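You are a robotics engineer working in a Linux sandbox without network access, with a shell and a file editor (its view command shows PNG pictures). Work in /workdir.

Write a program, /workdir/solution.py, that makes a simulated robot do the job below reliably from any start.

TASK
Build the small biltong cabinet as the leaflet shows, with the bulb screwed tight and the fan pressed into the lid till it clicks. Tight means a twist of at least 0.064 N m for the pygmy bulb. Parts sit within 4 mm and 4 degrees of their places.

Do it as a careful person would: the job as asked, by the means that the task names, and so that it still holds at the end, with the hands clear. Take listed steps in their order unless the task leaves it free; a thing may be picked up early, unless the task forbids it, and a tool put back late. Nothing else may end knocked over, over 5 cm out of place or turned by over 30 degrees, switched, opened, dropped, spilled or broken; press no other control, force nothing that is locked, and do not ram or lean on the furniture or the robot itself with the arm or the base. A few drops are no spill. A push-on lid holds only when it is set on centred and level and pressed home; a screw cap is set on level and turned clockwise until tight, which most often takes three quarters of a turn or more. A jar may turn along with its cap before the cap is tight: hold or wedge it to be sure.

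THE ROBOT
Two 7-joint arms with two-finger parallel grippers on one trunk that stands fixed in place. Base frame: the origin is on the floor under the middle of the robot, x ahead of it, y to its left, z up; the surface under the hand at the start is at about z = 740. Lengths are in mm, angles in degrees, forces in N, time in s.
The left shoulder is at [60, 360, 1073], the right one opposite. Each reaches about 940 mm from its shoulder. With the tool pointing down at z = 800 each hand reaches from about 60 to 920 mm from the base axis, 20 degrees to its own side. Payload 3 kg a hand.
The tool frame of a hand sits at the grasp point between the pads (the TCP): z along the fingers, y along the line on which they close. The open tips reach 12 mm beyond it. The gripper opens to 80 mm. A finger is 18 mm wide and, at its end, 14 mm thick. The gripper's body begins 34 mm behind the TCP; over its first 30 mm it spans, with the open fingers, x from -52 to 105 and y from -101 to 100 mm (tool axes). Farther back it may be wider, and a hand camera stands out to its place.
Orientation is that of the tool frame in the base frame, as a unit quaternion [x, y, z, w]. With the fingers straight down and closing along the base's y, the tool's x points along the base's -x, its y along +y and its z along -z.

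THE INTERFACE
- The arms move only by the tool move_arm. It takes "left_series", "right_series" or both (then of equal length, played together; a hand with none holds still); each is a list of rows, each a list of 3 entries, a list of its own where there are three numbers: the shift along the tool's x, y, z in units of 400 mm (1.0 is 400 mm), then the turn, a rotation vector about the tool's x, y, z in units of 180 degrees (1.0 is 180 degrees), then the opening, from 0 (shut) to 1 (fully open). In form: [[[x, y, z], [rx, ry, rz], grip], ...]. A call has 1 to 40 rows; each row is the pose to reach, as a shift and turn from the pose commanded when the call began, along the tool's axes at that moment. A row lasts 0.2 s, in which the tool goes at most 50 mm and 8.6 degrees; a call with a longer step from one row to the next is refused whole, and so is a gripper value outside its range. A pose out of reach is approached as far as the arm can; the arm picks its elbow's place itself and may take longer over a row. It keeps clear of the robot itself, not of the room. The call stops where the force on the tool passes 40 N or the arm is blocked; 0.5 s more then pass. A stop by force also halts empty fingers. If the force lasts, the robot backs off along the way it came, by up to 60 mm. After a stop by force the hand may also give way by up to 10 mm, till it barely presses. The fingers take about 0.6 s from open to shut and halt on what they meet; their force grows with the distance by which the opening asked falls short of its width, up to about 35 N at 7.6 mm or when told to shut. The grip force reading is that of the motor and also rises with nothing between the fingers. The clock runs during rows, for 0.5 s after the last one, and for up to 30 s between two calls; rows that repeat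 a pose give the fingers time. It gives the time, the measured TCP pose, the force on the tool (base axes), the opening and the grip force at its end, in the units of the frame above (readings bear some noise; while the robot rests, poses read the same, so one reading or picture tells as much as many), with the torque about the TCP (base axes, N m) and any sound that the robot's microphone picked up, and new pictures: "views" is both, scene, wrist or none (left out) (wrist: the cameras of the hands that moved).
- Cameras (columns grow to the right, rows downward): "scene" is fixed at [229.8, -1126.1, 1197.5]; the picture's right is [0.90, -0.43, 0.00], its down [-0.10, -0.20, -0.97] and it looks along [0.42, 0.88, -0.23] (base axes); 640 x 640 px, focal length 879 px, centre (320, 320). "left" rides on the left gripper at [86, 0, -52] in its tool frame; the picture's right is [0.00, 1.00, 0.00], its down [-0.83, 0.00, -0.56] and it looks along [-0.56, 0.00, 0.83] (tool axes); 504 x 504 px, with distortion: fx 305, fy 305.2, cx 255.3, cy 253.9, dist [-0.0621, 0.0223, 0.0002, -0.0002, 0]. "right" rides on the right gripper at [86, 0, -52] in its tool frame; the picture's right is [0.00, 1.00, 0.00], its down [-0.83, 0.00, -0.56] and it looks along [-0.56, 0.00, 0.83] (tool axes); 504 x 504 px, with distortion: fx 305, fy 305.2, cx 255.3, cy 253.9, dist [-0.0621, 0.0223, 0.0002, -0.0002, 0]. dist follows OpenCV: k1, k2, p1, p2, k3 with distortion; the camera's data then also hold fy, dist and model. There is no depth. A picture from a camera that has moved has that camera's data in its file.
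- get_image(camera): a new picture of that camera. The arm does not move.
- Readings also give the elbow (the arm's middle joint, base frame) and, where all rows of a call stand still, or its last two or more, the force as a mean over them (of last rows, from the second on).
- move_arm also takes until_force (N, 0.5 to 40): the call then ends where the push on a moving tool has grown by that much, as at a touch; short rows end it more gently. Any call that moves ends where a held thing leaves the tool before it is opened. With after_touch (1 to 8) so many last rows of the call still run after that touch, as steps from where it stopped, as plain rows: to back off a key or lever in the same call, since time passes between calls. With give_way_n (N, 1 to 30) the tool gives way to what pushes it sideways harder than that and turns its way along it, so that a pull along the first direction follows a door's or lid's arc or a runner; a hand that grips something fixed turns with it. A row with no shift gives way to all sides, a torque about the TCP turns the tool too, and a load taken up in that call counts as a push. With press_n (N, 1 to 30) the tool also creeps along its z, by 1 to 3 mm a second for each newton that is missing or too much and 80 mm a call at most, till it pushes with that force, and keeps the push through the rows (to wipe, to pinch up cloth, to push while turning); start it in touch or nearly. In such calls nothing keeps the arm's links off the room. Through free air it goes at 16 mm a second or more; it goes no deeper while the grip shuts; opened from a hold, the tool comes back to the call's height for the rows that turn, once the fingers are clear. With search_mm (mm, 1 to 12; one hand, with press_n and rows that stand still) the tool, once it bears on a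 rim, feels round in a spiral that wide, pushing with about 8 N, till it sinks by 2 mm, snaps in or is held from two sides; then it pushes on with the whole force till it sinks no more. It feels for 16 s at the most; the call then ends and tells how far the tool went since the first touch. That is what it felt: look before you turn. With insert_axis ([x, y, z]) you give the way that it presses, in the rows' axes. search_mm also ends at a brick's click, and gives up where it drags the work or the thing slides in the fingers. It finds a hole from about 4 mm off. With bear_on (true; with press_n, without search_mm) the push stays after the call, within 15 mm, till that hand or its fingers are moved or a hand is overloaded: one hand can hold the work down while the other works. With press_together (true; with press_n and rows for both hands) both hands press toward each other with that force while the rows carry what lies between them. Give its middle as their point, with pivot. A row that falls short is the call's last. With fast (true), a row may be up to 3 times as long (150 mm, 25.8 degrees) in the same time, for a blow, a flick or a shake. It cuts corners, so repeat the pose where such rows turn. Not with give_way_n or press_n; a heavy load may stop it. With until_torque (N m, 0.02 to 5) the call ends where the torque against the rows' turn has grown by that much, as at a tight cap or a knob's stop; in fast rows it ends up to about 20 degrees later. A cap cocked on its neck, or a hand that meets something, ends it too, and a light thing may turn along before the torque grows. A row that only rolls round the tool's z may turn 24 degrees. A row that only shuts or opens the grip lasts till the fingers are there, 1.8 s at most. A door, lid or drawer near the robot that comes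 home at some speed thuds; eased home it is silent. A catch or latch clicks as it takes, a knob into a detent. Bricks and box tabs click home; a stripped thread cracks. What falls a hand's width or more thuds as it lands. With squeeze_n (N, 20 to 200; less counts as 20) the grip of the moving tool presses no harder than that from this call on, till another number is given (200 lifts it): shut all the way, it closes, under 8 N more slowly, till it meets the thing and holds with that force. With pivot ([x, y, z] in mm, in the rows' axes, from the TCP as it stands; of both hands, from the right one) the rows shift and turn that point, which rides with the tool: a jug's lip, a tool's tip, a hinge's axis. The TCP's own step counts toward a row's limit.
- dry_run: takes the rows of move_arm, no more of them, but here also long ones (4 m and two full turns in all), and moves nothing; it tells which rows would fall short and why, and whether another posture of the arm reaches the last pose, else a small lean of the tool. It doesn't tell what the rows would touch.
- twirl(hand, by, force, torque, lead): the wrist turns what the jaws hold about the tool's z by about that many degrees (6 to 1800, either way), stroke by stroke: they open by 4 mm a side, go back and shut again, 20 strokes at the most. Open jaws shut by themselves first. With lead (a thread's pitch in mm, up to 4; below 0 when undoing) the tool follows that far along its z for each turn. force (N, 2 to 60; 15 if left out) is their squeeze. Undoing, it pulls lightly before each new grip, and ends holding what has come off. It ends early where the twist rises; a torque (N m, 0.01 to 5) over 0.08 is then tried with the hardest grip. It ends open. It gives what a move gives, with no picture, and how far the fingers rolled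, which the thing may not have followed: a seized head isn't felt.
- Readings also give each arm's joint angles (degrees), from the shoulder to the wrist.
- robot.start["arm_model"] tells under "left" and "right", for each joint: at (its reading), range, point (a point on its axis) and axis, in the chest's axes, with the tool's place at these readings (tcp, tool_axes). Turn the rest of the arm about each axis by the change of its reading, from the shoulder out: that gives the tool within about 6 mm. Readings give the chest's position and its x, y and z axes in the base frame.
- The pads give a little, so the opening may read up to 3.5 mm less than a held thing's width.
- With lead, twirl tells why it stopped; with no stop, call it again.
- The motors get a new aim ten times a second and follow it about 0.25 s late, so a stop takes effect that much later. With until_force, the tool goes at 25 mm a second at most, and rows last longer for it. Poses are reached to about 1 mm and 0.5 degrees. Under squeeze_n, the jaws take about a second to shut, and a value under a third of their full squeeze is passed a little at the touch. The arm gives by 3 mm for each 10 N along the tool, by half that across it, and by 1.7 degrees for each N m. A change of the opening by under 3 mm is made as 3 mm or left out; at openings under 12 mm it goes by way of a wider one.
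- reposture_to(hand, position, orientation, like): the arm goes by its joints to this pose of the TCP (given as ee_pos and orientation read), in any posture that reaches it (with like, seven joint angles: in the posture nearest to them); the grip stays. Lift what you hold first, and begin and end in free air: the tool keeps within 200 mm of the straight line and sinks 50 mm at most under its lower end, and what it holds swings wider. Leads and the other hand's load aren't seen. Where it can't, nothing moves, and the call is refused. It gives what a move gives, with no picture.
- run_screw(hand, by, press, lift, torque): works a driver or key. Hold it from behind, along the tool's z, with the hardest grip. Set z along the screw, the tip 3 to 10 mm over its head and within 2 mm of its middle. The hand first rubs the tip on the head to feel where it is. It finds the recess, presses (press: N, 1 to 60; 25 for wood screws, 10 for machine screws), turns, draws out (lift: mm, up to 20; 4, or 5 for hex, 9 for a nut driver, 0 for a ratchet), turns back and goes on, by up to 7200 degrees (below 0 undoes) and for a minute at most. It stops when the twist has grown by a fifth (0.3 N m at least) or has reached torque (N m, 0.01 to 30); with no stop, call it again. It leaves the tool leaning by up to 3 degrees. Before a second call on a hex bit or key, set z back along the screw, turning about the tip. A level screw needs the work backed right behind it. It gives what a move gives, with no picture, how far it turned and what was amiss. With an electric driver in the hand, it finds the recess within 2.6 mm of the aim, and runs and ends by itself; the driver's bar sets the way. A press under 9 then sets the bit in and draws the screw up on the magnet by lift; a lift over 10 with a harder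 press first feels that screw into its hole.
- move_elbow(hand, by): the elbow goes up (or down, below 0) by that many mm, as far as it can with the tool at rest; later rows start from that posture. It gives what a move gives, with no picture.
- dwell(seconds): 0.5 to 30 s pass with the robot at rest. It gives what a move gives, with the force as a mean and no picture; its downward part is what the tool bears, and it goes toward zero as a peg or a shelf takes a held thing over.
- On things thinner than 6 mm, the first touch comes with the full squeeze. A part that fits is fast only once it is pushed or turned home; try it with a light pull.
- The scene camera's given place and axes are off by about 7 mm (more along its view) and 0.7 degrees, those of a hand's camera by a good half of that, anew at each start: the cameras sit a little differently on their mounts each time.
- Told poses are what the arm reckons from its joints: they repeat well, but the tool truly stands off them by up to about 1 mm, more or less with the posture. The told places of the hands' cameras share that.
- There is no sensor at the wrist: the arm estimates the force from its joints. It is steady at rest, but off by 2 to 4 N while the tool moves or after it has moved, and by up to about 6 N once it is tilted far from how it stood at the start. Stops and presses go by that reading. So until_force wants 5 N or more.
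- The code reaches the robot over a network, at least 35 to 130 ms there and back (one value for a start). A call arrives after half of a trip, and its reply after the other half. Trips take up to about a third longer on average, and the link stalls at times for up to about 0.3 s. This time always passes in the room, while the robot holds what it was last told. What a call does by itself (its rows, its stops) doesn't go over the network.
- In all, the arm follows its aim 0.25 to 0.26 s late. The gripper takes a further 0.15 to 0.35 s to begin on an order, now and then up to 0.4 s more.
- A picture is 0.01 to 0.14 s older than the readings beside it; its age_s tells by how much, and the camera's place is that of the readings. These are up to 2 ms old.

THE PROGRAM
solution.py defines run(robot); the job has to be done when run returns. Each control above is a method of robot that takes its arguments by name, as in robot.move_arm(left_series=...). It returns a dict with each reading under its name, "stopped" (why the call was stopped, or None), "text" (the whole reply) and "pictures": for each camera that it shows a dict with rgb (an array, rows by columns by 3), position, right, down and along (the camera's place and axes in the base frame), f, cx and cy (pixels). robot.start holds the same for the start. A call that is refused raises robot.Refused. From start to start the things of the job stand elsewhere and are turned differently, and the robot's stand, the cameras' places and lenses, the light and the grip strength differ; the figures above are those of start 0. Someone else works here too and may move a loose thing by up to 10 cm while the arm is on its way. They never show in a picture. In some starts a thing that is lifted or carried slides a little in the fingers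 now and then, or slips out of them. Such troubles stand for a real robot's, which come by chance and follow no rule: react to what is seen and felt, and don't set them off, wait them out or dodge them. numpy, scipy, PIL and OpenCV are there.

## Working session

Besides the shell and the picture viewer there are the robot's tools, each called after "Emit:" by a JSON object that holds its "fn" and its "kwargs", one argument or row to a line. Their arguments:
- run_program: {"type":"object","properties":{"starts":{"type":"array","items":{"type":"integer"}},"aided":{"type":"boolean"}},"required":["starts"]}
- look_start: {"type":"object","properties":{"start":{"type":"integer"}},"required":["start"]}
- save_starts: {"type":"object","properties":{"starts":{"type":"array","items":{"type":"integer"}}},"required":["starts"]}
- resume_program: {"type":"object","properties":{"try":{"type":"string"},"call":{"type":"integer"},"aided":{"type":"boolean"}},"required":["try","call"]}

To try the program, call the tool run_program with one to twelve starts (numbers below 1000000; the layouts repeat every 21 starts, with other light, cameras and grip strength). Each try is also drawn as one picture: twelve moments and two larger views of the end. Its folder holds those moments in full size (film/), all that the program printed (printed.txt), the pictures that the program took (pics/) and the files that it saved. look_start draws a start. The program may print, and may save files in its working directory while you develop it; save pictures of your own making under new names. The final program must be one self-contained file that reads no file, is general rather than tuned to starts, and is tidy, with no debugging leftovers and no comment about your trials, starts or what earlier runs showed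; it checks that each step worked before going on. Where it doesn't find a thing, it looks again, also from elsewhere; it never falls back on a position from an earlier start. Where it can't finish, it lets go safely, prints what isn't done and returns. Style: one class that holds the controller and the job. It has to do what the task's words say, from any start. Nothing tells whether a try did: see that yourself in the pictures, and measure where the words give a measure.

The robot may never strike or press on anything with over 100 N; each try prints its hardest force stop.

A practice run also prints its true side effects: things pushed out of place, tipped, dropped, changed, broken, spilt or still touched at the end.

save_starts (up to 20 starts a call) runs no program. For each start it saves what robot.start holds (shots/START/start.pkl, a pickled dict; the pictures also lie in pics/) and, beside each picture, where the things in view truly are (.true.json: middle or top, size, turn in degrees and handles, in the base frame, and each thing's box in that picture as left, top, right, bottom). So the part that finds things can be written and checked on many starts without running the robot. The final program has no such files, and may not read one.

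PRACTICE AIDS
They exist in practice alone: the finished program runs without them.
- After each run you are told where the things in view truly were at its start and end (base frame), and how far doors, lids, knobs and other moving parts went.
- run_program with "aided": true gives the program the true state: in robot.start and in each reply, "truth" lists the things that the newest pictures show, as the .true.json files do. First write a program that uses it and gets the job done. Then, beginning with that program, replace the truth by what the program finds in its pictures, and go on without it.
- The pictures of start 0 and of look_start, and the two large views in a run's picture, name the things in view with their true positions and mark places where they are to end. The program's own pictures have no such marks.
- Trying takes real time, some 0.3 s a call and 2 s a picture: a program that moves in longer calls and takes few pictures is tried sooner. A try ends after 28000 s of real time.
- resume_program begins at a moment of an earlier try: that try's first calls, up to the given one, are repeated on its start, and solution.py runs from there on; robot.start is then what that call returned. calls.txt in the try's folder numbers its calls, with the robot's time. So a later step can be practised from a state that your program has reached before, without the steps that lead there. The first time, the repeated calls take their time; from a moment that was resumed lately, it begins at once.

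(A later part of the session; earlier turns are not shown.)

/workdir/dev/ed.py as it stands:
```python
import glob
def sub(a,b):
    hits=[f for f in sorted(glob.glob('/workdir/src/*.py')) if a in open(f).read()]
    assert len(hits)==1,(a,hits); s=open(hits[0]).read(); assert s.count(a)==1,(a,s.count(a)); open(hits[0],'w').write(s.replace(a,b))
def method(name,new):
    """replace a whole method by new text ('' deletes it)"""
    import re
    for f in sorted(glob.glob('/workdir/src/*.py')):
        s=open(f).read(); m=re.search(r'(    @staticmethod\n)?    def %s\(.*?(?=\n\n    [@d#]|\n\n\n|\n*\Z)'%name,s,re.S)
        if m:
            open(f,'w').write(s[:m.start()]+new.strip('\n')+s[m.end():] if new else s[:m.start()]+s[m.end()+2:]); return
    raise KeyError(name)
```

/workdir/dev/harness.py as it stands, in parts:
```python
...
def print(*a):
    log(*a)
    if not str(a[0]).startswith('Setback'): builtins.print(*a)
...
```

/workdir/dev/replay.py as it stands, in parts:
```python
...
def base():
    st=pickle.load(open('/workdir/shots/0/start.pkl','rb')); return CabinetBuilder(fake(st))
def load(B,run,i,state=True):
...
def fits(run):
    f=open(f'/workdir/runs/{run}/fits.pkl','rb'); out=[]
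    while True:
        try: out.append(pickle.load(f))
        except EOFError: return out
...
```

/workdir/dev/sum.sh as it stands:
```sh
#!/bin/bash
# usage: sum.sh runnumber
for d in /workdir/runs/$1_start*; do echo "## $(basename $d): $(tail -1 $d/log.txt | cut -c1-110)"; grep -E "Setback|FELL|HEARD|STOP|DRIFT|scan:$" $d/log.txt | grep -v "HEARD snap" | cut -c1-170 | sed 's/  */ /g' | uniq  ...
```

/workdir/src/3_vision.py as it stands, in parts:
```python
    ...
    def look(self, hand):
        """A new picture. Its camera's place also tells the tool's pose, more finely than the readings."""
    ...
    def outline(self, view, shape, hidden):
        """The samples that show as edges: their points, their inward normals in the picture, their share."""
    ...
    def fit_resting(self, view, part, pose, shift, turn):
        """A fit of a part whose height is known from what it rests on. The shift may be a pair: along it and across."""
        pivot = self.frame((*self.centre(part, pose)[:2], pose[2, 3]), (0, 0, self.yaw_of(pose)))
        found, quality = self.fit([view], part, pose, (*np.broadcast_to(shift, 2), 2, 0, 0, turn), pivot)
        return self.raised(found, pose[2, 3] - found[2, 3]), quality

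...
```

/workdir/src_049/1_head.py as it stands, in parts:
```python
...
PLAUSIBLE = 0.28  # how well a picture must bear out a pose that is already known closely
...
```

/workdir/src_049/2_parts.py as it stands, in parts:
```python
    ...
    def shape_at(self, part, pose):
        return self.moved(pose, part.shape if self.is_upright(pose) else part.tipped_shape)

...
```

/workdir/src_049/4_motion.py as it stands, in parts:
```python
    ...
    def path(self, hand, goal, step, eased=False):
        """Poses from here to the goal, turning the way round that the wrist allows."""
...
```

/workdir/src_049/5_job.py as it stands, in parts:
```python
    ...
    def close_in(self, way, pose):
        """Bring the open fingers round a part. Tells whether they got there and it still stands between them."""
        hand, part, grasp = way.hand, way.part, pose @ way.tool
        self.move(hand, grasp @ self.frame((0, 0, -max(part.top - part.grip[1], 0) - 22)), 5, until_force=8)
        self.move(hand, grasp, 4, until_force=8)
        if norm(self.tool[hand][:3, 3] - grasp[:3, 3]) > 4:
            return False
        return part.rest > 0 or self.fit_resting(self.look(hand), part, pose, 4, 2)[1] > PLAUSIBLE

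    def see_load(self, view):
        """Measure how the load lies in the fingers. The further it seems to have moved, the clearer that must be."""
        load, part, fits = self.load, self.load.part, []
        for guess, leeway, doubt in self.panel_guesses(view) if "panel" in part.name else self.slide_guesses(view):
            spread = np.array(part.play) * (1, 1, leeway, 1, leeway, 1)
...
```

```bash
cd /workdir/dev && cat > e2.py <<'E'
from ed import *
sub('''        if norm(self.tool[hand][:3, 3] - grasp[:3, 3]) > 4:
            return False
        return part.rest > 0 or self.fit_resting(self.look(hand), part, pose, 4, 2)[1] > PLAUSIBLE
''','''        if norm(self.tool[hand][:3, 3] - grasp[:3, 3]) > 4:
            return False
        if part.rest > 0:  # its rack holds it
            return True
        view = self.look(hand)
        too_near = self.outline(view, self.shape_at(part, pose), view.gripper)[2] < 0.22
        return too_near or self.fit_resting(view, part, pose, 4, 2)[1] > PLAUSIBLE
''')
E
python3 e2.py; cat > r3.py <<'E'
from replay import *
import os
B=base(); out={}
for d in sorted(glob.glob('/workdir/runs/04[369]_start*')):
    run=os.path.basename(d)
    if not os.path.exists(d+'/fits.pkl'): continue
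    for f in fits(run):
        if f[1]=='close_in':
            v=load(B,run,f[0]); p=B.parts[f[2]]
            out.setdefault(f[2],[]).append((round(float(B.outline(v,B.shape_at(p,f[3]),v.gripper)[2]),2),round(float(f[-1]),2)))
for k in out: print(k,sorted(out[k])[:36 if k=='base' else 4])
E
python3 r3.py
```

```text
base [(0.09, 0.52), (0.09, 0.6), (0.09, 0.66), (0.1, 0.68), (0.11, 0.53), (0.12, 0.0), (0.13, 0.62), (0.14, 0.55), (0.14, 0.78), (0.14, 0.8), (0.15, 0.75), (0.16, 0.56), (0.16, 0.68), (0.16, 0.7), (0.17, 0.03), (0.17, 0.74), (0.17, 0.75), (0.18, 0.68), (0.18, 0.72), (0.19, 0.4), (0.2, 0.61), (0.2, 0.7), (0.2, 0.73), (0.21, 0.74), (0.23, 0.39), (0.24, 0.71), (0.24, 0.8), (0.28, 0.75), (0.28, 0.77), (0.28, 0.85), (0.29, 0.79), (0.3, 0.72), (0.33, 0.75), (0.35, 0.79), (0.39, 0.81)]
fan [(0.88, 0.72), (0.95, 0.0), (0.96, 0.82), (0.97, 0.83)]
shield [(0.47, 0.71), (0.6, 0.73), (0.63, 0.78), (0.64, 0.65)]
lid [(0.37, 0.81), (0.37, 0.88), (0.41, 0.7), (0.42, 0.7)]
```

```bash
cd /workdir && sed -i 's/view.gripper)\[2\] < 0.22/view.gripper)[2] < 0.25/' src/5_job.py && (cd dev && python3 smoke.py q 0 7 2>&1 | tail -5) && dev/mk.sh
```

```text
The cabinet is built.
0 395 3323 84 over 2 roll 138 8s base:l-9/0/c0 fan:r29/0/c0 shield:r205/42/c27 rod:r90/0/c76 rod:r90/0/c73 lid:r195/21/c11 fan:r20/0/c0
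    between_supports end panel 15 [ 598.   140.  1050.5    0.     0.    90. ]
The cabinet is built.
7 397 3325 84 over 2 roll 135 7s fan:r62/9/c9 base:l-17/0/c0 shield:r202/33/c18 rod:r90/0/c76 rod:r90/0/c73 lid:r190/18/c11 fan:r20/0/c0
1834 solution.py
```

Emit:
{"fn": "run_program", "kwargs": {
  "starts": [117,118,119,120,121,122,123,124,126,127,128,129]
}}

```text
start 117: the program ran to its end; ended at 1182 s after 570 calls; force stops 0; side effects: none; picture: runs/050_start117/film.png
truly, at the start (base frame, mm): cabinet base middle [745.0, 184.0, 768.0], turned -89.0 degrees; grooved post middle [738.0, 417.0, 843.0], turned -90.0 degrees; grooved post middle [738.0, 353.0, 843.0], turned -90.0 degrees; grooved post middle [802.0, 417.0, 843.0], turned -90.0 degrees; grooved post middle [802.0, 353.0, 843.0], turned -90.0 degrees; clear wide panel middle [810.0, 555.0, 832.0], turned -90.0 degrees; notched end panel middle [690.0, 555.0, 832.0], turned -90.0 degrees; clear wide panel middle [870.0, 555.0, 832.0], turned -90.0 degrees; notched end panel middle [750.0, 555.0, 832.0], turned -90.0 degrees; hanging rod middle [660.0, -150.0, 764.0], turned -90.0 degrees; hanging rod middle [694.0, -150.0, 764.0], turned -90.0 degrees; hanging rod middle [730.0, -150.0, 764.0], turned -90.0 degrees; slotted drip shield middle [908.0, 104.0, 778.0], turned -97.0 degrees; cabinet lid middle [859.0, -187.0, 756.0], turned -85.0 degrees; pygmy bulb middle [670.0, 15.0, 771.0], turned -90.0 degrees; blue fan middle [745.0, -5.0, 756.0], turned -94.0 degrees
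truly, at the end (base frame, mm): cabinet base middle [599.0, 159.0, 768.0], turned -91.0 degrees; grooved post middle [658.0, 73.0, 848.0], turned -92.0 degrees; grooved post middle [538.0, 74.0, 848.0], turned -1.0 degrees; grooved post middle [540.0, 244.0, 848.0], turned -91.0 degrees; grooved post middle [660.0, 243.0, 847.0], turned -91.0 degrees; clear wide panel middle [539.0, 159.0, 859.0], turned 89.0 degrees; notched end panel middle [597.0, 73.0, 859.0], turned 180.0 degrees; clear wide panel middle [659.0, 159.0, 859.0], turned 89.0 degrees; notched end panel middle [599.0, 244.0, 859.0], turned 180.0 degrees; hanging rod middle [629.0, 159.0, 928.0], turned -90.0 degrees; hanging rod middle [599.0, 158.0, 928.0], turned -91.0 degrees; hanging rod middle [567.0, 159.0, 928.0], turned -91.0 degrees; slotted drip shield middle [599.0, 158.0, 813.0], turned -77.0 degrees; cabinet lid middle [600.0, 159.0, 953.0], turned -91.0 degrees; blue fan middle [600.0, 159.0, 970.0], turned -85.0 degrees; clear lamp glass middle [650.0, 810.0, 785.0], turned -90.0 degrees
The cabinet is built.

start 118: the program ran to its end; ended at 1565 s after 719 calls; force stops 0; side effects: none; picture: runs/050_start118/film.png
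truly, at the start (base frame, mm): cabinet base middle [774.0, 182.0, 768.0], turned -96.0 degrees; grooved post middle [738.0, 417.0, 843.0], turned -90.0 degrees; grooved post middle [738.0, 353.0, 843.0], turned -90.0 degrees; grooved post middle [802.0, 417.0, 843.0], turned -90.0 degrees; grooved post middle [802.0, 353.0, 843.0], turned -90.0 degrees; clear wide panel middle [810.0, 555.0, 832.0], turned -90.0 degrees; notched end panel middle [690.0, 555.0, 832.0], turned -90.0 degrees; clear wide panel middle [870.0, 555.0, 832.0], turned -90.0 degrees; notched end panel middle [750.0, 555.0, 832.0], turned -90.0 degrees; hanging rod middle [660.0, -150.0, 764.0], turned -90.0 degrees; hanging rod middle [694.0, -150.0, 764.0], turned -90.0 degrees; hanging rod middle [730.0, -150.0, 764.0], turned -90.0 degrees; slotted drip shield middle [850.0, 17.0, 778.0], turned -88.0 degrees; cabinet lid middle [855.0, -148.0, 756.0], turned -86.0 degrees; pygmy bulb middle [670.0, 15.0, 771.0], turned -90.0 degrees; blue fan middle [757.0, 22.0, 756.0], turned -90.0 degrees
truly, at the end (base frame, mm): cabinet base middle [599.0, 161.0, 768.0], turned -89.0 degrees; grooved post middle [660.0, 76.0, 847.0], turned -89.0 degrees; grooved post middle [540.0, 75.0, 847.0], turned -90.0 degrees; grooved post middle [537.0, 245.0, 847.0], turned -89.0 degrees; grooved post middle [657.0, 247.0, 847.0], turned -89.0 degrees; clear wide panel middle [539.0, 161.0, 859.0], turned -89.0 degrees; notched end panel middle [599.0, 75.0, 859.0], turned -179.0 degrees; clear wide panel middle [867.0, 555.0, 832.0], turned -90.0 degrees; notched end panel middle [596.0, 246.0, 859.0], turned -180.0 degrees; hanging rod middle [660.0, -150.0, 764.0], turned -90.0 degrees; hanging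 rod middle [694.0, -150.0, 764.0], turned -90.0 degrees; hanging rod middle [730.0, -150.0, 764.0], turned -90.0 degrees; cabinet lid middle [855.0, -148.0, 756.0], turned -86.0 degrees; blue fan middle [560.0, -150.0, 756.0], turned -70.0 degrees; clear lamp glass middle [650.0, 810.0, 785.0], turned -90.0 degrees
Stopped, as the clear panel can't be taken. Not done: clear panel, rod, rod, rod, lid, fan.

start 119: the program ran to its end; ended at 1182 s after 546 calls; force stops 0; side effects: none; picture: runs/050_start119/film.png
truly, at the start (base frame, mm): cabinet base middle [754.0, 186.0, 768.0], turned -102.0 degrees; grooved post middle [738.0, 417.0, 843.0], turned -90.0 degrees; grooved post middle [738.0, 353.0, 843.0], turned -90.0 degrees; grooved post middle [802.0, 417.0, 843.0], turned -90.0 degrees; grooved post middle [802.0, 353.0, 843.0], turned -90.0 degrees; clear wide panel middle [810.0, 555.0, 832.0], turned -90.0 degrees; notched end panel middle [690.0, 555.0, 832.0], turned -90.0 degrees; clear wide panel middle [870.0, 555.0, 832.0], turned -90.0 degrees; notched end panel middle [750.0, 555.0, 832.0], turned -90.0 degrees; hanging rod middle [660.0, -150.0, 764.0], turned -90.0 degrees; hanging rod middle [694.0, -150.0, 764.0], turned -90.0 degrees; hanging rod middle [730.0, -150.0, 764.0], turned -90.0 degrees; slotted drip shield middle [847.0, -9.0, 778.0], turned -71.0 degrees; cabinet lid middle [868.0, -186.0, 756.0], turned -102.0 degrees; pygmy bulb middle [670.0, 15.0, 771.0], turned -90.0 degrees; blue fan middle [765.0, 16.0, 756.0], turned -78.0 degrees
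truly, at the end (base frame, mm): cabinet base middle [598.0, 160.0, 768.0], turned -90.0 degrees; grooved post middle [658.0, 75.0, 847.0], turned -90.0 degrees; grooved post middle [538.0, 75.0, 847.0], turned -89.0 degrees; grooved post middle [657.0, 245.0, 847.0], turned -90.0 degrees; grooved post middle [537.0, 245.0, 847.0], turned -90.0 degrees; clear wide panel middle [537.0, 161.0, 859.0], turned 90.0 degrees; notched end panel middle [597.0, 75.0, 859.0], turned 180.0 degrees; clear wide panel middle [658.0, 161.0, 859.0], turned 90.0 degrees; notched end panel middle [597.0, 245.0, 859.0], turned -180.0 degrees; hanging rod middle [628.0, 161.0, 928.0], turned -90.0 degrees; hanging rod middle [597.0, 160.0, 928.0], turned -90.0 degrees; hanging rod middle [566.0, 161.0, 928.0], turned -90.0 degrees; slotted drip shield middle [598.0, 160.0, 813.0], turned -50.0 degrees; cabinet lid middle [596.0, 160.0, 953.0], turned -89.0 degrees; blue fan middle [596.0, 160.0, 970.0], turned -27.0 degrees
The cabinet is built.

start 120: the program ran to its end; ended at 1212 s after 569 calls; force stops 0; side effects: none; picture: runs/050_start120/film.png
truly, at the start (base frame, mm): cabinet base middle [796.0, 172.0, 768.0], turned -89.0 degrees; grooved post middle [738.0, 417.0, 843.0], turned -90.0 degrees; grooved post middle [738.0, 353.0, 843.0], turned -90.0 degrees; grooved post middle [802.0, 417.0, 843.0], turned -90.0 degrees; grooved post middle [802.0, 353.0, 843.0], turned -90.0 degrees; clear wide panel middle [810.0, 555.0, 832.0], turned -90.0 degrees; notched end panel middle [690.0, 555.0, 832.0], turned -90.0 degrees; clear wide panel middle [870.0, 555.0, 832.0], turned -90.0 degrees; notched end panel middle [750.0, 555.0, 832.0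], turned -90.0 degrees; hanging rod middle [660.0, -150.0, 764.0], turned -90.0 degrees; hanging rod middle [694.0, -150.0, 764.0], turned -90.0 degrees; hanging rod middle [730.0, -150.0, 764.0], turned -90.0 degrees; slotted drip shield middle [834.0, 13.0, 778.0], turned -101.0 degrees; cabinet lid middle [849.0, -161.0, 756.0], turned -89.0 degrees; pygmy bulb middle [670.0, 15.0, 771.0], turned -90.0 degrees; blue fan middle [654.0, 108.0, 756.0], turned -70.0 degrees
truly, at the end (base frame, mm): cabinet base middle [600.0, 160.0, 768.0], turned -91.0 degrees; grooved post middle [659.0, 75.0, 847.0], turned -91.0 degrees; grooved post middle [539.0, 76.0, 847.0], turned -91.0 degrees; grooved post middle [661.0, 245.0, 847.0], turned -91.0 degrees; grooved post middle [541.0, 246.0, 847.0], turned -1.0 degrees; clear wide panel middle [540.0, 161.0, 859.0], turned 89.0 degrees; notched end panel middle [598.0, 76.0, 859.0], turned 179.0 degrees; clear wide panel middle [660.0, 160.0, 859.0], turned 89.0 degrees; notched end panel middle [600.0, 246.0, 859.0], turned 179.0 degrees; hanging rod middle [629.0, 160.0, 928.0], turned -91.0 degrees; hanging rod middle [599.0, 162.0, 928.0], turned -90.0 degrees; hanging rod middle [568.0, 162.0, 928.0], turned -91.0 degrees; slotted drip shield middle [599.0, 160.0, 813.0], turned -92.0 degrees; cabinet lid middle [599.0, 160.0, 953.0], turned -91.0 degrees; blue fan middle [599.0, 160.0, 970.0], turned 29.0 degrees; clear lamp glass middle [650.0, 810.0, 785.0], turned -90.0 degrees
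The cabinet is built.

start 121: the program ran to its end; ended at 1245 s after 578 calls; force stops 0; side effects: none; picture: runs/050_start121/film.png
truly, at the start (base frame, mm): cabinet base middle [811.0, 188.0, 768.0], turned -69.0 degrees; grooved post middle [738.0, 417.0, 843.0], turned -90.0 degrees; grooved post middle [738.0, 353.0, 843.0], turned -90.0 degrees; grooved post middle [802.0, 417.0, 843.0], turned -90.0 degrees; grooved post middle [802.0, 353.0, 843.0], turned -90.0 degrees; clear wide panel middle [810.0, 555.0, 832.0], turned -90.0 degrees; notched end panel middle [690.0, 555.0, 832.0], turned -90.0 degrees; clear wide panel middle [870.0, 555.0, 832.0], turned -90.0 degrees; notched end panel middle [750.0, 555.0, 832.0], turned -90.0 degrees; hanging rod middle [660.0, -150.0, 764.0], turned -90.0 degrees; hanging rod middle [694.0, -150.0, 764.0], turned -90.0 degrees; hanging rod middle [730.0, -150.0, 764.0], turned -90.0 degrees; slotted drip shield middle [854.0, -2.0, 778.0], turned -73.0 degrees; cabinet lid middle [889.0, -180.0, 756.0], turned -89.0 degrees; pygmy bulb middle [670.0, 15.0, 771.0], turned -90.0 degrees; blue fan middle [641.0, 77.0, 756.0], turned -55.0 degrees
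truly, at the end (base frame, mm): cabinet base middle [599.0, 158.0, 768.0], turned -98.0 degrees; grooved post middle [647.0, 66.0, 847.0], turned -98.0 degrees; grooved post middle [528.0, 82.0, 847.0], turned -97.0 degrees; grooved post middle [669.0, 235.0, 847.0], turned -98.0 degrees; grooved post middle [550.0, 250.0, 847.0], turned 172.0 degrees; clear wide panel middle [539.0, 167.0, 859.0], turned 82.0 degrees; notched end panel middle [587.0, 74.0, 859.0], turned 172.0 degrees; clear wide panel middle [658.0, 151.0, 859.0], turned 82.0 degrees; notched end panel middle [609.0, 243.0, 859.0], turned 173.0 degrees; hanging rod middle [630.0, 154.0, 928.0], turned -98.0 degrees; hanging rod middle [598.0, 159.0, 928.0], turned -98.0 degrees; hanging rod middle [568.0, 163.0, 928.0], turned -98.0 degrees; slotted drip shield middle [598.0, 158.0, 813.0], turned -70.0 degrees; cabinet lid middle [598.0, 157.0, 953.0], turned -98.0 degrees; blue fan middle [598.0, 157.0, 970.0], turned -124.0 degrees; clear lamp glass middle [650.0, 810.0, 785.0], turned -90.0 degrees
The cabinet is built.

start 122: the program ran to its end; ended at 1161 s after 542 calls; force stops 0; side effects: none; picture: runs/050_start122/film.png
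truly, at the start (base frame, mm): cabinet base middle [804.0, 187.0, 768.0], turned -106.0 degrees; grooved post middle [738.0, 417.0, 843.0], turned -90.0 degrees; grooved post middle [738.0, 353.0, 843.0], turned -90.0 degrees; grooved post middle [802.0, 417.0, 843.0], turned -90.0 degrees; grooved post middle [802.0, 353.0, 843.0], turned -90.0 degrees; clear wide panel middle [810.0, 555.0, 832.0], turned -90.0 degrees; notched end panel middle [690.0, 555.0, 832.0], turned -90.0 degrees; clear wide panel middle [870.0, 555.0, 832.0], turned -90.0 degrees; notched end panel middle [750.0, 555.0, 832.0], turned -90.0 degrees; hanging rod middle [660.0, -150.0, 764.0], turned -90.0 degrees; hanging rod middle [694.0, -150.0, 764.0], turned -90.0 degrees; hanging rod middle [730.0, -150.0, 764.0], turned -90.0 degrees; slotted drip shield middle [877.0, -25.0, 778.0], turned -94.0 degrees; cabinet lid middle [853.0, -198.0, 756.0], turned -96.0 degrees; pygmy bulb middle [670.0, 15.0, 771.0], turned -90.0 degrees; blue fan middle [753.0, 11.0, 756.0], turned -120.0 degrees
truly, at the end (base frame, mm): cabinet base middle [601.0, 159.0, 768.0], turned -89.0 degrees; grooved post middle [663.0, 76.0, 847.0], turned -90.0 degrees; grooved post middle [544.0, 72.0, 847.0], turned -89.0 degrees; grooved post middle [539.0, 243.0, 847.0], turned -89.0 degrees; grooved post middle [659.0, 246.0, 847.0], turned -88.0 degrees; clear wide panel middle [541.0, 157.0, 859.0], turned 91.0 degrees; notched end panel middle [603.0, 74.0, 859.0], turned -178.0 degrees; clear wide panel middle [662.0, 160.0, 859.0], turned 91.0 degrees; notched end panel middle [598.0, 244.0, 859.0], turned -179.0 degrees; hanging rod middle [631.0, 159.0, 928.0], turned -88.0 degrees; hanging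 rod middle [601.0, 159.0, 928.0], turned -88.0 degrees; hanging rod middle [570.0, 159.0, 928.0], turned -88.0 degrees; slotted drip shield middle [601.0, 159.0, 813.0], turned -102.0 degrees; cabinet lid middle [601.0, 160.0, 953.0], turned -89.0 degrees; blue fan middle [601.0, 160.0, 970.0], turned -98.0 degrees; clear lamp glass middle [650.0, 810.0, 785.0], turned -90.0 degrees
The cabinet is built.

start 123: the program ran to its end; ended at 1065 s after 505 calls; force stops 0; side effects: none; picture: runs/050_start123/film.png
truly, at the start (base frame, mm): cabinet base middle [794.0, 185.0, 768.0], turned -106.0 degrees; grooved post middle [738.0, 417.0, 843.0], turned -90.0 degrees; grooved post middle [738.0, 353.0, 843.0], turned -90.0 degrees; grooved post middle [802.0, 417.0, 843.0], turned -90.0 degrees; grooved post middle [802.0, 353.0, 843.0], turned -90.0 degrees; clear wide panel middle [810.0, 555.0, 832.0], turned -90.0 degrees; notched end panel middle [690.0, 555.0, 832.0], turned -90.0 degrees; clear wide panel middle [870.0, 555.0, 832.0], turned -90.0 degrees; notched end panel middle [750.0, 555.0, 832.0], turned -90.0 degrees; hanging rod middle [660.0, -150.0, 764.0], turned -90.0 degrees; hanging rod middle [694.0, -150.0, 764.0], turned -90.0 degrees; hanging rod middle [730.0, -150.0, 764.0], turned -90.0 degrees; slotted drip shield middle [837.0, -25.0, 778.0], turned -106.0 degrees; cabinet lid middle [846.0, -191.0, 756.0], turned -88.0 degrees; pygmy bulb middle [670.0, 15.0, 771.0], turned -90.0 degrees; blue fan middle [759.0, 13.0, 756.0], turned -103.0 degrees
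truly, at the end (base frame, mm): cabinet base middle [601.0, 161.0, 768.0], turned -89.0 degrees; grooved post middle [662.0, 77.0, 848.0], turned -89.0 degrees; grooved post middle [542.0, 74.0, 847.0], turned -88.0 degrees; grooved post middle [539.0, 244.0, 848.0], turned -89.0 degrees; grooved post middle [658.0, 247.0, 848.0], turned -88.0 degrees; clear wide panel middle [540.0, 160.0, 859.0], turned 91.0 degrees; notched end panel middle [601.0, 75.0, 859.0], turned -179.0 degrees; clear wide panel middle [661.0, 163.0, 859.0], turned 91.0 degrees; notched end panel middle [598.0, 246.0, 859.0], turned -178.0 degrees; hanging rod middle [631.0, 162.0, 928.0], turned -89.0 degrees; hanging rod middle [599.0, 161.0, 928.0], turned -89.0 degrees; hanging rod middle [569.0, 160.0, 928.0], turned -89.0 degrees; slotted drip shield middle [600.0, 160.0, 813.0], turned -82.0 degrees; cabinet lid middle [598.0, 161.0, 953.0], turned -89.0 degrees; blue fan middle [598.0, 161.0, 970.0], turned -40.0 degrees
The cabinet is built.

start 124: the program ran to its end; ended at 1154 s after 547 calls; force stops 0; side effects: none; picture: runs/050_start124/film.png
truly, at the start (base frame, mm): cabinet base middle [773.0, 202.0, 768.0], turned -99.0 degrees; grooved post middle [738.0, 417.0, 843.0], turned -90.0 degrees; grooved post middle [738.0, 353.0, 843.0], turned -90.0 degrees; grooved post middle [802.0, 417.0, 843.0], turned -90.0 degrees; grooved post middle [802.0, 353.0, 843.0], turned -90.0 degrees; clear wide panel middle [810.0, 555.0, 832.0], turned -90.0 degrees; notched end panel middle [690.0, 555.0, 832.0], turned -90.0 degrees; clear wide panel middle [870.0, 555.0, 832.0], turned -90.0 degrees; notched end panel middle [750.0, 555.0,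 832.0], turned -90.0 degrees; hanging rod middle [660.0, -150.0, 764.0], turned -90.0 degrees; hanging rod middle [694.0, -150.0, 764.0], turned -90.0 degrees; hanging rod middle [730.0, -150.0, 764.0], turned -90.0 degrees; slotted drip shield middle [867.0, 39.0, 778.0], turned -94.0 degrees; cabinet lid middle [843.0, -142.0, 756.0], turned -91.0 degrees; pygmy bulb middle [670.0, 15.0, 771.0], turned -90.0 degrees; blue fan middle [735.0, 11.0, 756.0], turned -111.0 degrees
truly, at the end (base frame, mm): cabinet base middle [599.0, 160.0, 768.0], turned -91.0 degrees; grooved post middle [658.0, 74.0, 847.0], turned -91.0 degrees; grooved post middle [538.0, 76.0, 847.0], turned -90.0 degrees; grooved post middle [540.0, 246.0, 847.0], turned -91.0 degrees; grooved post middle [660.0, 244.0, 848.0], turned -91.0 degrees; clear wide panel middle [539.0, 161.0, 859.0], turned 89.0 degrees; notched end panel middle [598.0, 75.0, 859.0], turned 179.0 degrees; clear wide panel middle [659.0, 159.0, 859.0], turned 89.0 degrees; notched end panel middle [600.0, 245.0, 859.0], turned 179.0 degrees; hanging rod middle [630.0, 160.0, 928.0], turned -91.0 degrees; hanging rod middle [599.0, 160.0, 928.0], turned -91.0 degrees; hanging rod middle [567.0, 161.0, 928.0], turned -91.0 degrees; slotted drip shield middle [599.0, 159.0, 813.0], turned -45.0 degrees; cabinet lid middle [597.0, 160.0, 953.0], turned -91.0 degrees; blue fan middle [597.0, 160.0, 970.0], turned -72.0 degrees; clear lamp glass middle [650.0, 810.0, 785.0], turned -90.0 degrees
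The cabinet is built.

start 126: the program ran to its end; ended at 1703 s after 811 calls; force stops 0; side effects: none; picture: runs/050_start126/film.png
truly, at the start (base frame, mm): cabinet base middle [822.0, 193.0, 768.0], turned -79.0 degrees; grooved post middle [738.0, 417.0, 843.0], turned -90.0 degrees; grooved post middle [738.0, 353.0, 843.0], turned -90.0 degrees; grooved post middle [802.0, 417.0, 843.0], turned -90.0 degrees; grooved post middle [802.0, 353.0, 843.0], turned -90.0 degrees; clear wide panel middle [810.0, 555.0, 832.0], turned -90.0 degrees; notched end panel middle [690.0, 555.0, 832.0], turned -90.0 degrees; clear wide panel middle [870.0, 555.0, 832.0], turned -90.0 degrees; notched end panel middle [750.0, 555.0, 832.0], turned -90.0 degrees; hanging rod middle [660.0, -150.0, 764.0], turned -90.0 degrees; hanging rod middle [694.0, -150.0, 764.0], turned -90.0 degrees; hanging rod middle [730.0, -150.0, 764.0], turned -90.0 degrees; slotted drip shield middle [867.0, 5.0, 778.0], turned -105.0 degrees; cabinet lid middle [883.0, -187.0, 756.0], turned -95.0 degrees; pygmy bulb middle [670.0, 15.0, 771.0], turned -90.0 degrees; blue fan middle [746.0, -2.0, 756.0], turned -81.0 degrees
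truly, at the end (base frame, mm): cabinet base middle [598.0, 160.0, 768.0], turned -91.0 degrees; grooved post middle [657.0, 75.0, 847.0], turned -91.0 degrees; grooved post middle [537.0, 76.0, 847.0], turned -90.0 degrees; grooved post middle [658.0, 245.0, 847.0], turned -91.0 degrees; grooved post middle [539.0, 246.0, 847.0], turned -92.0 degrees; clear wide panel middle [537.0, 160.0, 859.0], turned 89.0 degrees; notched end panel middle [596.0, 75.0, 859.0], turned 180.0 degrees; clear wide panel middle [658.0, 160.0, 859.0], turned 89.0 degrees; notched end panel middle [599.0, 245.0, 859.0], turned 180.0 degrees; hanging rod middle [628.0, 160.0, 928.0], turned -91.0 degrees; hanging rod middle [597.0, 161.0, 928.0], turned -91.0 degrees; hanging rod middle [566.0, 161.0, 928.0], turned -91.0 degrees; slotted drip shield middle [597.0, 160.0, 813.0], turned -102.0 degrees; cabinet lid middle [596.0, 160.0, 953.0], turned -91.0 degrees; blue fan middle [596.0, 160.0, 970.0], turned -73.0 degrees
The cabinet is built.

start 127: the program ran to its end; ended at 1087 s after 521 calls; force stops 0; side effects: none; picture: runs/050_start127/film.png
truly, at the start (base frame, mm): cabinet base middle [742.0, 207.0, 768.0], turned -97.0 degrees; grooved post middle [738.0, 417.0, 843.0], turned -90.0 degrees; grooved post middle [738.0, 353.0, 843.0], turned -90.0 degrees; grooved post middle [802.0, 417.0, 843.0], turned -90.0 degrees; grooved post middle [802.0, 353.0, 843.0], turned -90.0 degrees; clear wide panel middle [810.0, 555.0, 832.0], turned -90.0 degrees; notched end panel middle [690.0, 555.0, 832.0], turned -90.0 degrees; clear wide panel middle [870.0, 555.0, 832.0], turned -90.0 degrees; notched end panel middle [750.0, 555.0, 832.0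], turned -90.0 degrees; hanging rod middle [660.0, -150.0, 764.0], turned -90.0 degrees; hanging rod middle [694.0, -150.0, 764.0], turned -90.0 degrees; hanging rod middle [730.0, -150.0, 764.0], turned -90.0 degrees; slotted drip shield middle [891.0, 120.0, 778.0], turned -118.0 degrees; cabinet lid middle [848.0, -145.0, 756.0], turned -94.0 degrees; pygmy bulb middle [670.0, 15.0, 771.0], turned -90.0 degrees; blue fan middle [746.0, 22.0, 756.0], turned -65.0 degrees
truly, at the end (base frame, mm): cabinet base middle [599.0, 160.0, 768.0], turned -91.0 degrees; grooved post middle [657.0, 73.0, 847.0], turned -91.0 degrees; grooved post middle [537.0, 76.0, 847.0], turned -90.0 degrees; grooved post middle [660.0, 243.0, 847.0], turned -91.0 degrees; grooved post middle [540.0, 246.0, 847.0], turned -91.0 degrees; clear wide panel middle [538.0, 162.0, 859.0], turned 89.0 degrees; notched end panel middle [597.0, 74.0, 859.0], turned 179.0 degrees; clear wide panel middle [659.0, 158.0, 859.0], turned 89.0 degrees; notched end panel middle [600.0, 245.0, 859.0], turned 179.0 degrees; hanging rod middle [629.0, 158.0, 928.0], turned -91.0 degrees; hanging rod middle [598.0, 161.0, 928.0], turned -91.0 degrees; hanging rod middle [567.0, 161.0, 928.0], turned -91.0 degrees; slotted drip shield middle [599.0, 159.0, 813.0], turned -79.0 degrees; cabinet lid middle [598.0, 158.0, 953.0], turned -91.0 degrees; blue fan middle [598.0, 158.0, 970.0], turned -46.0 degrees; clear lamp glass middle [650.0, 810.0, 785.0], turned -90.0 degrees
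The cabinet is built.

start 128: the program ran to its end; ended at 1166 s after 540 calls; force stops 0; side effects: none; picture: runs/050_start128/film.png
truly, at the start (base frame, mm): cabinet base middle [754.0, 204.0, 768.0], turned -95.0 degrees; grooved post middle [738.0, 417.0, 843.0], turned -90.0 degrees; grooved post middle [738.0, 353.0, 843.0], turned -90.0 degrees; grooved post middle [802.0, 417.0, 843.0], turned -90.0 degrees; grooved post middle [802.0, 353.0, 843.0], turned -90.0 degrees; clear wide panel middle [810.0, 555.0, 832.0], turned -90.0 degrees; notched end panel middle [690.0, 555.0, 832.0], turned -90.0 degrees; clear wide panel middle [870.0, 555.0, 832.0], turned -90.0 degrees; notched end panel middle [750.0, 555.0, 832.0], turned -90.0 degrees; hanging rod middle [660.0, -150.0, 764.0], turned -90.0 degrees; hanging rod middle [694.0, -150.0, 764.0], turned -90.0 degrees; hanging rod middle [730.0, -150.0, 764.0], turned -90.0 degrees; slotted drip shield middle [854.0, 9.0, 778.0], turned -85.0 degrees; cabinet lid middle [857.0, -169.0, 756.0], turned -88.0 degrees; pygmy bulb middle [670.0, 15.0, 771.0], turned -90.0 degrees; blue fan middle [772.0, 42.0, 756.0], turned -82.0 degrees
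truly, at the end (base frame, mm): cabinet base middle [598.0, 160.0, 768.0], turned -91.0 degrees; grooved post middle [657.0, 74.0, 847.0], turned -92.0 degrees; grooved post middle [537.0, 76.0, 847.0], turned -91.0 degrees; grooved post middle [659.0, 245.0, 847.0], turned -90.0 degrees; grooved post middle [539.0, 246.0, 847.0], turned -91.0 degrees; clear wide panel middle [538.0, 161.0, 859.0], turned 89.0 degrees; notched end panel middle [597.0, 75.0, 859.0], turned 179.0 degrees; clear wide panel middle [659.0, 159.0, 859.0], turned 89.0 degrees; notched end panel middle [598.0, 246.0, 859.0], turned 179.0 degrees; hanging rod middle [628.0, 160.0, 928.0], turned -90.0 degrees; hanging rod middle [598.0, 160.0, 928.0], turned -90.0 degrees; hanging rod middle [567.0, 161.0, 928.0], turned -91.0 degrees; slotted drip shield middle [598.0, 161.0, 813.0], turned -96.0 degrees; cabinet lid middle [599.0, 161.0, 953.0], turned -91.0 degrees; blue fan middle [599.0, 161.0, 970.0], turned 157.0 degrees; clear lamp glass middle [650.0, 810.0, 785.0], turned -90.0 degrees
The cabinet is built.

start 129: the program ran to its end; ended at 985 s after 426 calls; force stops 0; side effects: bb side1 on the floor; picture: runs/050_start129/film.png
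truly, at the start (base frame, mm): cabinet base middle [787.0, 185.0, 768.0], turned -101.0 degrees; grooved post middle [738.0, 417.0, 843.0], turned -90.0 degrees; grooved post middle [738.0, 353.0, 843.0], turned -90.0 degrees; grooved post middle [802.0, 417.0, 843.0], turned -90.0 degrees; grooved post middle [802.0, 353.0, 843.0], turned -90.0 degrees; clear wide panel middle [810.0, 555.0, 832.0], turned -90.0 degrees; notched end panel middle [690.0, 555.0, 832.0], turned -90.0 degrees; clear wide panel middle [870.0, 555.0, 832.0], turned -90.0 degrees; notched end panel middle [750.0, 555.0, 832.0], turned -90.0 degrees; hanging rod middle [660.0, -150.0, 764.0], turned -90.0 degrees; hanging rod middle [694.0, -150.0, 764.0], turned -90.0 degrees; hanging rod middle [730.0, -150.0, 764.0], turned -90.0 degrees; slotted drip shield middle [837.0, 5.0, 778.0], turned -95.0 degrees; cabinet lid middle [854.0, -158.0, 756.0], turned -88.0 degrees; pygmy bulb middle [670.0, 15.0, 771.0], turned -90.0 degrees; blue fan middle [741.0, 17.0, 756.0], turned -95.0 degrees
truly, at the end (base frame, mm): cabinet base middle [598.0, 159.0, 768.0], turned -90.0 degrees; grooved post middle [659.0, 74.0, 847.0], turned -89.0 degrees; grooved post middle [539.0, 74.0, 847.0], turned -90.0 degrees; grooved post middle [658.0, 244.0, 847.0], turned -90.0 degrees; grooved post middle [538.0, 244.0, 847.0], turned -89.0 degrees; clear wide panel middle [810.0, 555.0, 832.0], turned -90.0 degrees; notched end panel middle [599.0, 74.0, 859.0], turned -180.0 degrees; clear wide panel middle [870.0, 555.0, 832.0], turned -90.0 degrees; notched end panel middle [214.0, 169.0, 36.0], turned 83.0 degrees; hanging rod middle [660.0, -150.0, 764.0], turned -90.0 degrees; hanging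 rod middle [694.0, -150.0, 764.0], turned -90.0 degrees; hanging rod middle [730.0, -150.0, 764.0], turned -90.0 degrees; slotted drip shield middle [599.0, 159.0, 813.0], turned -85.0 degrees; cabinet lid middle [854.0, -158.0, 756.0], turned -88.0 degrees; blue fan middle [559.0, -150.0, 756.0], turned -50.0 degrees; clear lamp glass middle [650.0, 810.0, 785.0], turned -90.0 degrees
Stopped, as no end panel is to be seen. Not done: end panel, clear panel, clear panel, rod, rod, rod, lid, fan.
```

```bash
cd /workdir && cp -r src src_050 && dev/sum.sh 050 6; echo; n=$(grep -n "install clear panel" runs/050_start118/log.txt | sed -n 2p | cut -d: -f1); sed -n "$n,+34p" runs/050_start118/log.txt | cut -c1-190
```

```text
## 050_start117: The cabinet is built.
 [162] t=394 STOP stopped in row 7 (left hand): the held thing left the tool; the commanded pose is now the measured one [721.6, 281.8, 983.2] 0.0 
 FELL post from [738.4 354.4 746. ] bottom 810.0 [] scene
 FELL post from [738.4 354.4 746. ] bottom 810.0 [] left
Setback: the post slipped out of the fingers.
## 050_start118: Stopped, as the clear panel can't be taken. Not done: clear panel, rod, rod, rod, lid, fan.
 v69 scan:
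 v76 scan:
 v83 scan:
 v90 scan:
 v97 scan:
 v104 scan:
## 050_start119: The cabinet is built.
## 050_start120: The cabinet is built.
 v44 scan:
 [275] t=614 STOP stopped in row 5 (left hand): the held thing left the tool; the commanded pose is now the measured one [689.6, 539.5, 933.5] 0.0 
 FELL end panel from [689.3 554.6 748. ] bottom 748.0 [] scene
 FELL end panel from [689.3 554.6 748. ] bottom 748.0 [] left
Setback: the end panel slipped out of the fingers.
## 050_start121: The cabinet is built.
 [206] t=491 STOP stopped in row 13 (left hand): the held thing left the tool; the commanded pose is now the measured one [652.5, 293.3, 982.2] 0.0 
 FELL post from [802.9 353.9 746. ] bottom 810.0 [] scene
 FELL post from [802.9 353.9 746. ] bottom 810.0 [] left
Setback: the post slipped out of the fingers.
## 050_start122: The cabinet is built.
## 050_start123: The cabinet is built.
## 050_start124: The cabinet is built.
## 050_start126: The cabinet is built.
 [133] t=358 STOP stopped in row 13 (right hand): the held thing left the tool; the commanded pose is now the measured one [740.9, 75.9, 843.5] 48.3 
 FELL shield from [867.4 4.6 740. ] bottom 780.0 [] scene
 FELL shield from [867.4 4.6 740. ] bottom 780.0 [] right
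Setback: the shield slipped out of the fingers.
 [646] t=1354 STOP stopped in row 4 (right hand): the held thing left the tool; the commanded pose is now the measured one [859.4, -160.2, 837.8] 24.6 
 FELL lid from [ 883.1 -187.5 740. ] bottom 780.0 [] scene
## 050_start127: The cabinet is built.
## 050_start128: The cabinet is built.
## 050_start129: Stopped, as no end panel is to be seen. Not done: end panel, clear panel, clear panel, rod, rod, rod, lid, fan
 [117] t=316 STOP stopped in row 13 (right hand): the held thing left the tool; the commanded pose is now the measured one [606.8, -107.2, 832.7] 34.9 
 FELL fan from [741.2 17.7 740. ] bottom 804.0 [] scene
 FELL fan from [741.2 17.7 740. ] bottom 804.0 [] right
Setback: the fan slipped out of the fingers.
 [330] t=715 STOP stopped in row 12 (left hand): the held thing left the tool; the commanded pose is now the measured one [594.6, 288.6, 968.7] 0.0 
 FELL end panel from [750.4 555.4 748. ] bottom 823.0 [] scene

== [334] t=733 real=1021 install clear panel J [ 2 -6 16] [ -1 -32  -5]
   no grasp clear panel [938.3 506.9 748. ]
   [339] t=749 slid ([938,507,832]|0) -> ([938,507,832]|0) True
   v65 search_fallen clear panel 14s 0.56([867,555,831]|2) 0.56([867,555,831]|2) 0.56([867,555,831]|2) 0.56([867,555,831]|2) truth set()
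   v68 confirm ([867,555,831]|2) q 0.6 0.56 0.6 0.56 0.44 0.44 True ([867,555,831]|2) 
   grasp clear panel left [862.3 509.5 892.5   0.   -8.2  90.1] cost 21 over -12 dry 1
   v69 see_loose clear panel q0.22 at [877.2 554.5 747.5] d [ 3.1 -0.2  0. ] [-0.   0.  -0.2] 
   v69 scan:
   pick failed
   v72 search_fallen clear panel 17s 0.58([867,554,831]|2) 0.58([867,554,831]|2) 0.58([867,554,831]|2) 0.58([867,554,831]|2) truth set()
   v75 confirm ([867,554,831]|2) q 0.6 0.55 0.6 0.55 0.43 0.43 True ([867,555,831]|2) 
   grasp clear panel left [862.4 509.4 892.2   0.1  -8.1  90.1] cost 22 over -11 dry 1
   v76 see_loose clear panel q0.27 at [877.4 554.  747.2] d [ 3.5 -0.6  0. ] [ 0.  -0.   0.1] 
   v76 scan:
   pick failed
   v79 search_fallen clear panel 16s 0.57([867,555,831]|2) 0.57([867,555,831]|2) 0.57([867,555,831]|2) 0.34([933,680,831]|2) truth set()
   v82 confirm ([867,555,831]|2) q 0.61 0.56 0.61 0.56 0.42 0.42 True ([867,555,831]|2) 
   grasp clear panel left [862.6 509.5 892.3   0.   -8.   90.1] cost 22 over -11 dry 1
   v83 see_loose clear panel q0.27 at [876.7 554.2 747.3] d [ 2.8 -0.4  0. ] [-0.   0.  -0.4] 
   v83 scan:
   pick failed
   v86 search_fallen clear panel 19s 0.58([867,555,831]|2) 0.58([867,555,831]|2) 0.58([867,555,831]|2) 0.58([867,555,831]|2) truth set()
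   v89 confirm ([867,555,831]|2) q 0.6 0.55 0.6 0.55 0.39 0.42 True ([867,555,831]|2) 
   grasp clear panel left [862.1 509.5 892.5   0.1  -8.4  90. ] cost 20 over -13 dry 1
   v90 see_loose clear panel q0.21 at [878.5 555.3 747.6] d [3.9 0.6 0. ] [ 0.  -0.   0.3] 
   v90 scan:
   pick failed
   v93 search_fallen clear panel 17s 0.55([867,555,831]|2) 0.55([867,555,831]|2) 0.55([867,555,831]|2) 0.55([867,555,831]|2) truth set()
   v96 confirm ([867,555,831]|2) q 0.6 0.56 0.6 0.56 0.43 0.43 True ([867,554,831]|2) 
   grasp clear panel left [862.1 509.5 892.5   0.   -8.1  90. ] cost 21 over -12 dry 1
   v97 see_loose clear panel q0.22 at [877.4 554.  747.5] d [ 3.5 -0.5  0. ] [ 0.  -0.   0.1] 
   v97 scan:
   pick failed
   v100 search_fallen clear panel 18s 0.57([867,554,831]|2) 0.57([867,554,831]|2) 0.57([867,554,831]|2) 0.34([860,562,830]|4) truth set()
   v103 confirm ([867,554,831]|2) q 0.6 0.57 0.6 0.57 0.43 0.43 True ([867,555,831]|2) 
```

```bash
cd /workdir && n=$(grep -n "install end panel" runs/050_start129/log.txt | sed -n 2p | cut -d: -f1); sed -n "$n,+16p" runs/050_start129/log.txt | cut -c1-200; ls runs/050_start129/drop*
```

```text
== [318] t=689 real=912 install end panel J [21 11  8] [-18 -32  11]
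   grasp end panel left [748.2 539.2 893.5   0.    0.   89.8] cost 21 over -88 dry 1
   v60 see_loose end panel q0.58 at [750.4 555.4 748. ] d [2.1 0.7 0. ] [-0.   0.   0.4] 
   [324] t=703 jaws 0 -> 4.0 [750.4 540.  893.5]
   v61 see_load end panel q 0.59 d [-2.3 -0.3  0.2] [-0.   0.6  0. ] 
   [330] t=715 STOP stopped in row 12 (left hand): the held thing left the tool; the commanded pose is now the measured one [594.6, 288.6, 968.7] 0.0 
   FELL end panel from [750.4 555.4 748. ] bottom 823.0 [] scene
   FELL end panel from [750.4 555.4 748. ] bottom 823.0 [] left
   [334] t=718 jaws 28 -> 28.0 [594.7 288.6 968.7]
Setback: the end panel slipped out of the fingers.
   v64 search_fallen end panel 18s 0.15([516,,87,826]|13) 0.10([749,395,807]|55) 0.08([551,130,788]|91) 0.07([578,169,755]|75) truth set()
   v67 search_fallen end panel 13s 0.26([,755,-104,,981]|64) 0.23([663,-71,990]|66) 0.23([511,-81,957]|76) 0.20([,774,,-31,1001]|66) truth set()
   v70 confirm ([,755,-104,,981]|64) q 0.05 0.06 0.06 0.05 False ([,753,-102,,981]|62) 
   [380] REPOSTURE [-108.9, -37.4, 121.5, 82.2, 32.1, 78.3, -8.8] -> [2.1, -32.4, -8.1, 153.1, -5.1, 58.9, -2.0]
   v75 search_fallen end panel 37s 0.24([,996,-138,,781]|64) 0.19([1027,,,-3,,785]|93) 0.19([,916,-110,,775]|95) 0.18([,913,-176,,776]|121) truth set()
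   v80 search_fallen end panel 34s 0.25([755,560,735]|90) 0.22([938,-44,824]|47) 0.21([,918,-133,,763]|108) 0.20([1009,,,-4,,760]|75) truth set()
   v83 search_fallen end panel 19s 0.25([,889,-130,,747]|58) 0.21([761,555,736]|82) 0.20([768,553,730]|79) 0.17([,806,-180,,793]|59) truth set()
runs/050_start129/drop119_scene.png
runs/050_start129/drop120_right.png
runs/050_start129/drop332_scene.png
runs/050_start129/drop333_left.png
```

```bash
cd /workdir && for d in runs/0{2,3,4,5}*_start*; do [ -f $d/log.txt ] || continue; grep -q FUSE $d/log.txt && continue; grep -B1 -E "FELL (end|clear) panel.*scene" $d/log.txt | grep -v '^--' | paste - - | sed -E 's/.*measured one (\[[^]]*\]).*FELL (.*) from (.*) bottom ([0-9.]*).*/\2 tcp\1 from\3 bottom \4/' | sed "s|^|$(basename $d) |; s|$| :: $(tail -1 $d/log.txt | cut -c1-40)|" | cut -c1-170; done; python3 - <<'E'
import cv2,numpy as np
r='/workdir/runs/050_start129/'
a=[cv2.resize(cv2.imread(r+f),(420,420)) for f in ('drop332_scene.png','drop333_left.png','v061.png')]
r='/workdir/runs/050_start118/'
b=[cv2.resize(cv2.imread(r+f),(420,420)) for f in ('v001.png','v002.png','v069.png')]
cv2.imwrite('/tmp/m.png',np.vstack([np.hstack(a),np.hstack(b)]))
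E
sed -n 3p runs/050_start118/log.txt
```

```text
028_start11    [10] t=516 STOP (rig) the held thing left the tool [642.3, 320.0, 956.5] 14.0	   FELL end panel from [690.7 555.4 748. ] bottom 812.0 [([650.0, 543.0, 765.
028_start11    [241] t=1071 STOP (rig) the held thing left the tool [679.8, 378.4, 958.0] 14.0	   FELL clear panel from [810.8 555.7 748. ] bottom 813.0 [([780.0, 391.0, 
029_start38 clear panel tcp[841.0, 500.8, 933.5] from[869.6 555.  748. ] bottom 812.0 :: Stopped, as the clear panel can't be tak
031_start45 clear panel tcp[714.4, 248.3, 957.3] from[870.3 556.2 748. ] bottom 814.0 :: Stopped, as the clear panel can't be rea
035_start64 clear panel tcp[582.6, 404.1, 1083.5] from[810.2 554.7 748. ] bottom 972.0 :: 
037_start73 end panel tcp[619.6, 283.2, 1020.5] from[690.3 554.8 748. ] bottom 823.0 :: Stopped, as no end panel is to be seen. 
037_start75 clear panel tcp[635.2, 460.1, 951.5] from[809.9 555.3 748. ] bottom 779.0 :: The cabinet is built.
043_start86 clear panel tcp[868.5, 509.3, 933.7] from[869.3 554.5 748. ] bottom 748.0 ::    [591] SHORT move_arm [417.4, -399.1, 
043_start89 end panel tcp[689.1, 538.3, 933.8] from[689.7 554.  748. ] bottom 748.0 ::    [330] t=745 jaws 28 -> 28.1 [683.9 53
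046_start94 end panel tcp[656.0, 447.6, 969.0] from[749.4 555.8 748. ] bottom 824.0 :: Stopped, as no end panel is to be seen. 
049_start116 end panel tcp[654.7, 448.0, 969.8] from[750.  553.9 748. ] bottom 824.0 :: The cabinet is built.
050_start120 end panel tcp[689.6, 539.5, 933.5] from[689.3 554.6 748. ] bottom 748.0 :: The cabinet is built.
050_start129 end panel tcp[594.6, 288.6, 968.7] from[750.4 555.4 748. ] bottom 823.0 :: Stopped, as no end panel is to be seen. 
   v5 scan: fan(756,21,740) post(737,352,746) clear panel(809,554,748) clear panel(938,507,748) shield(849,16,740) lid(854,-150,740) base(771,181,740) post(736,417,746) rod(690,-153,764) bulb(667,17,744) rod(726,-149,764) post(801,351,746) rod(659,-150,764) end panel(689,555,748) end panel(750,553,748) post(792,414,746)
```

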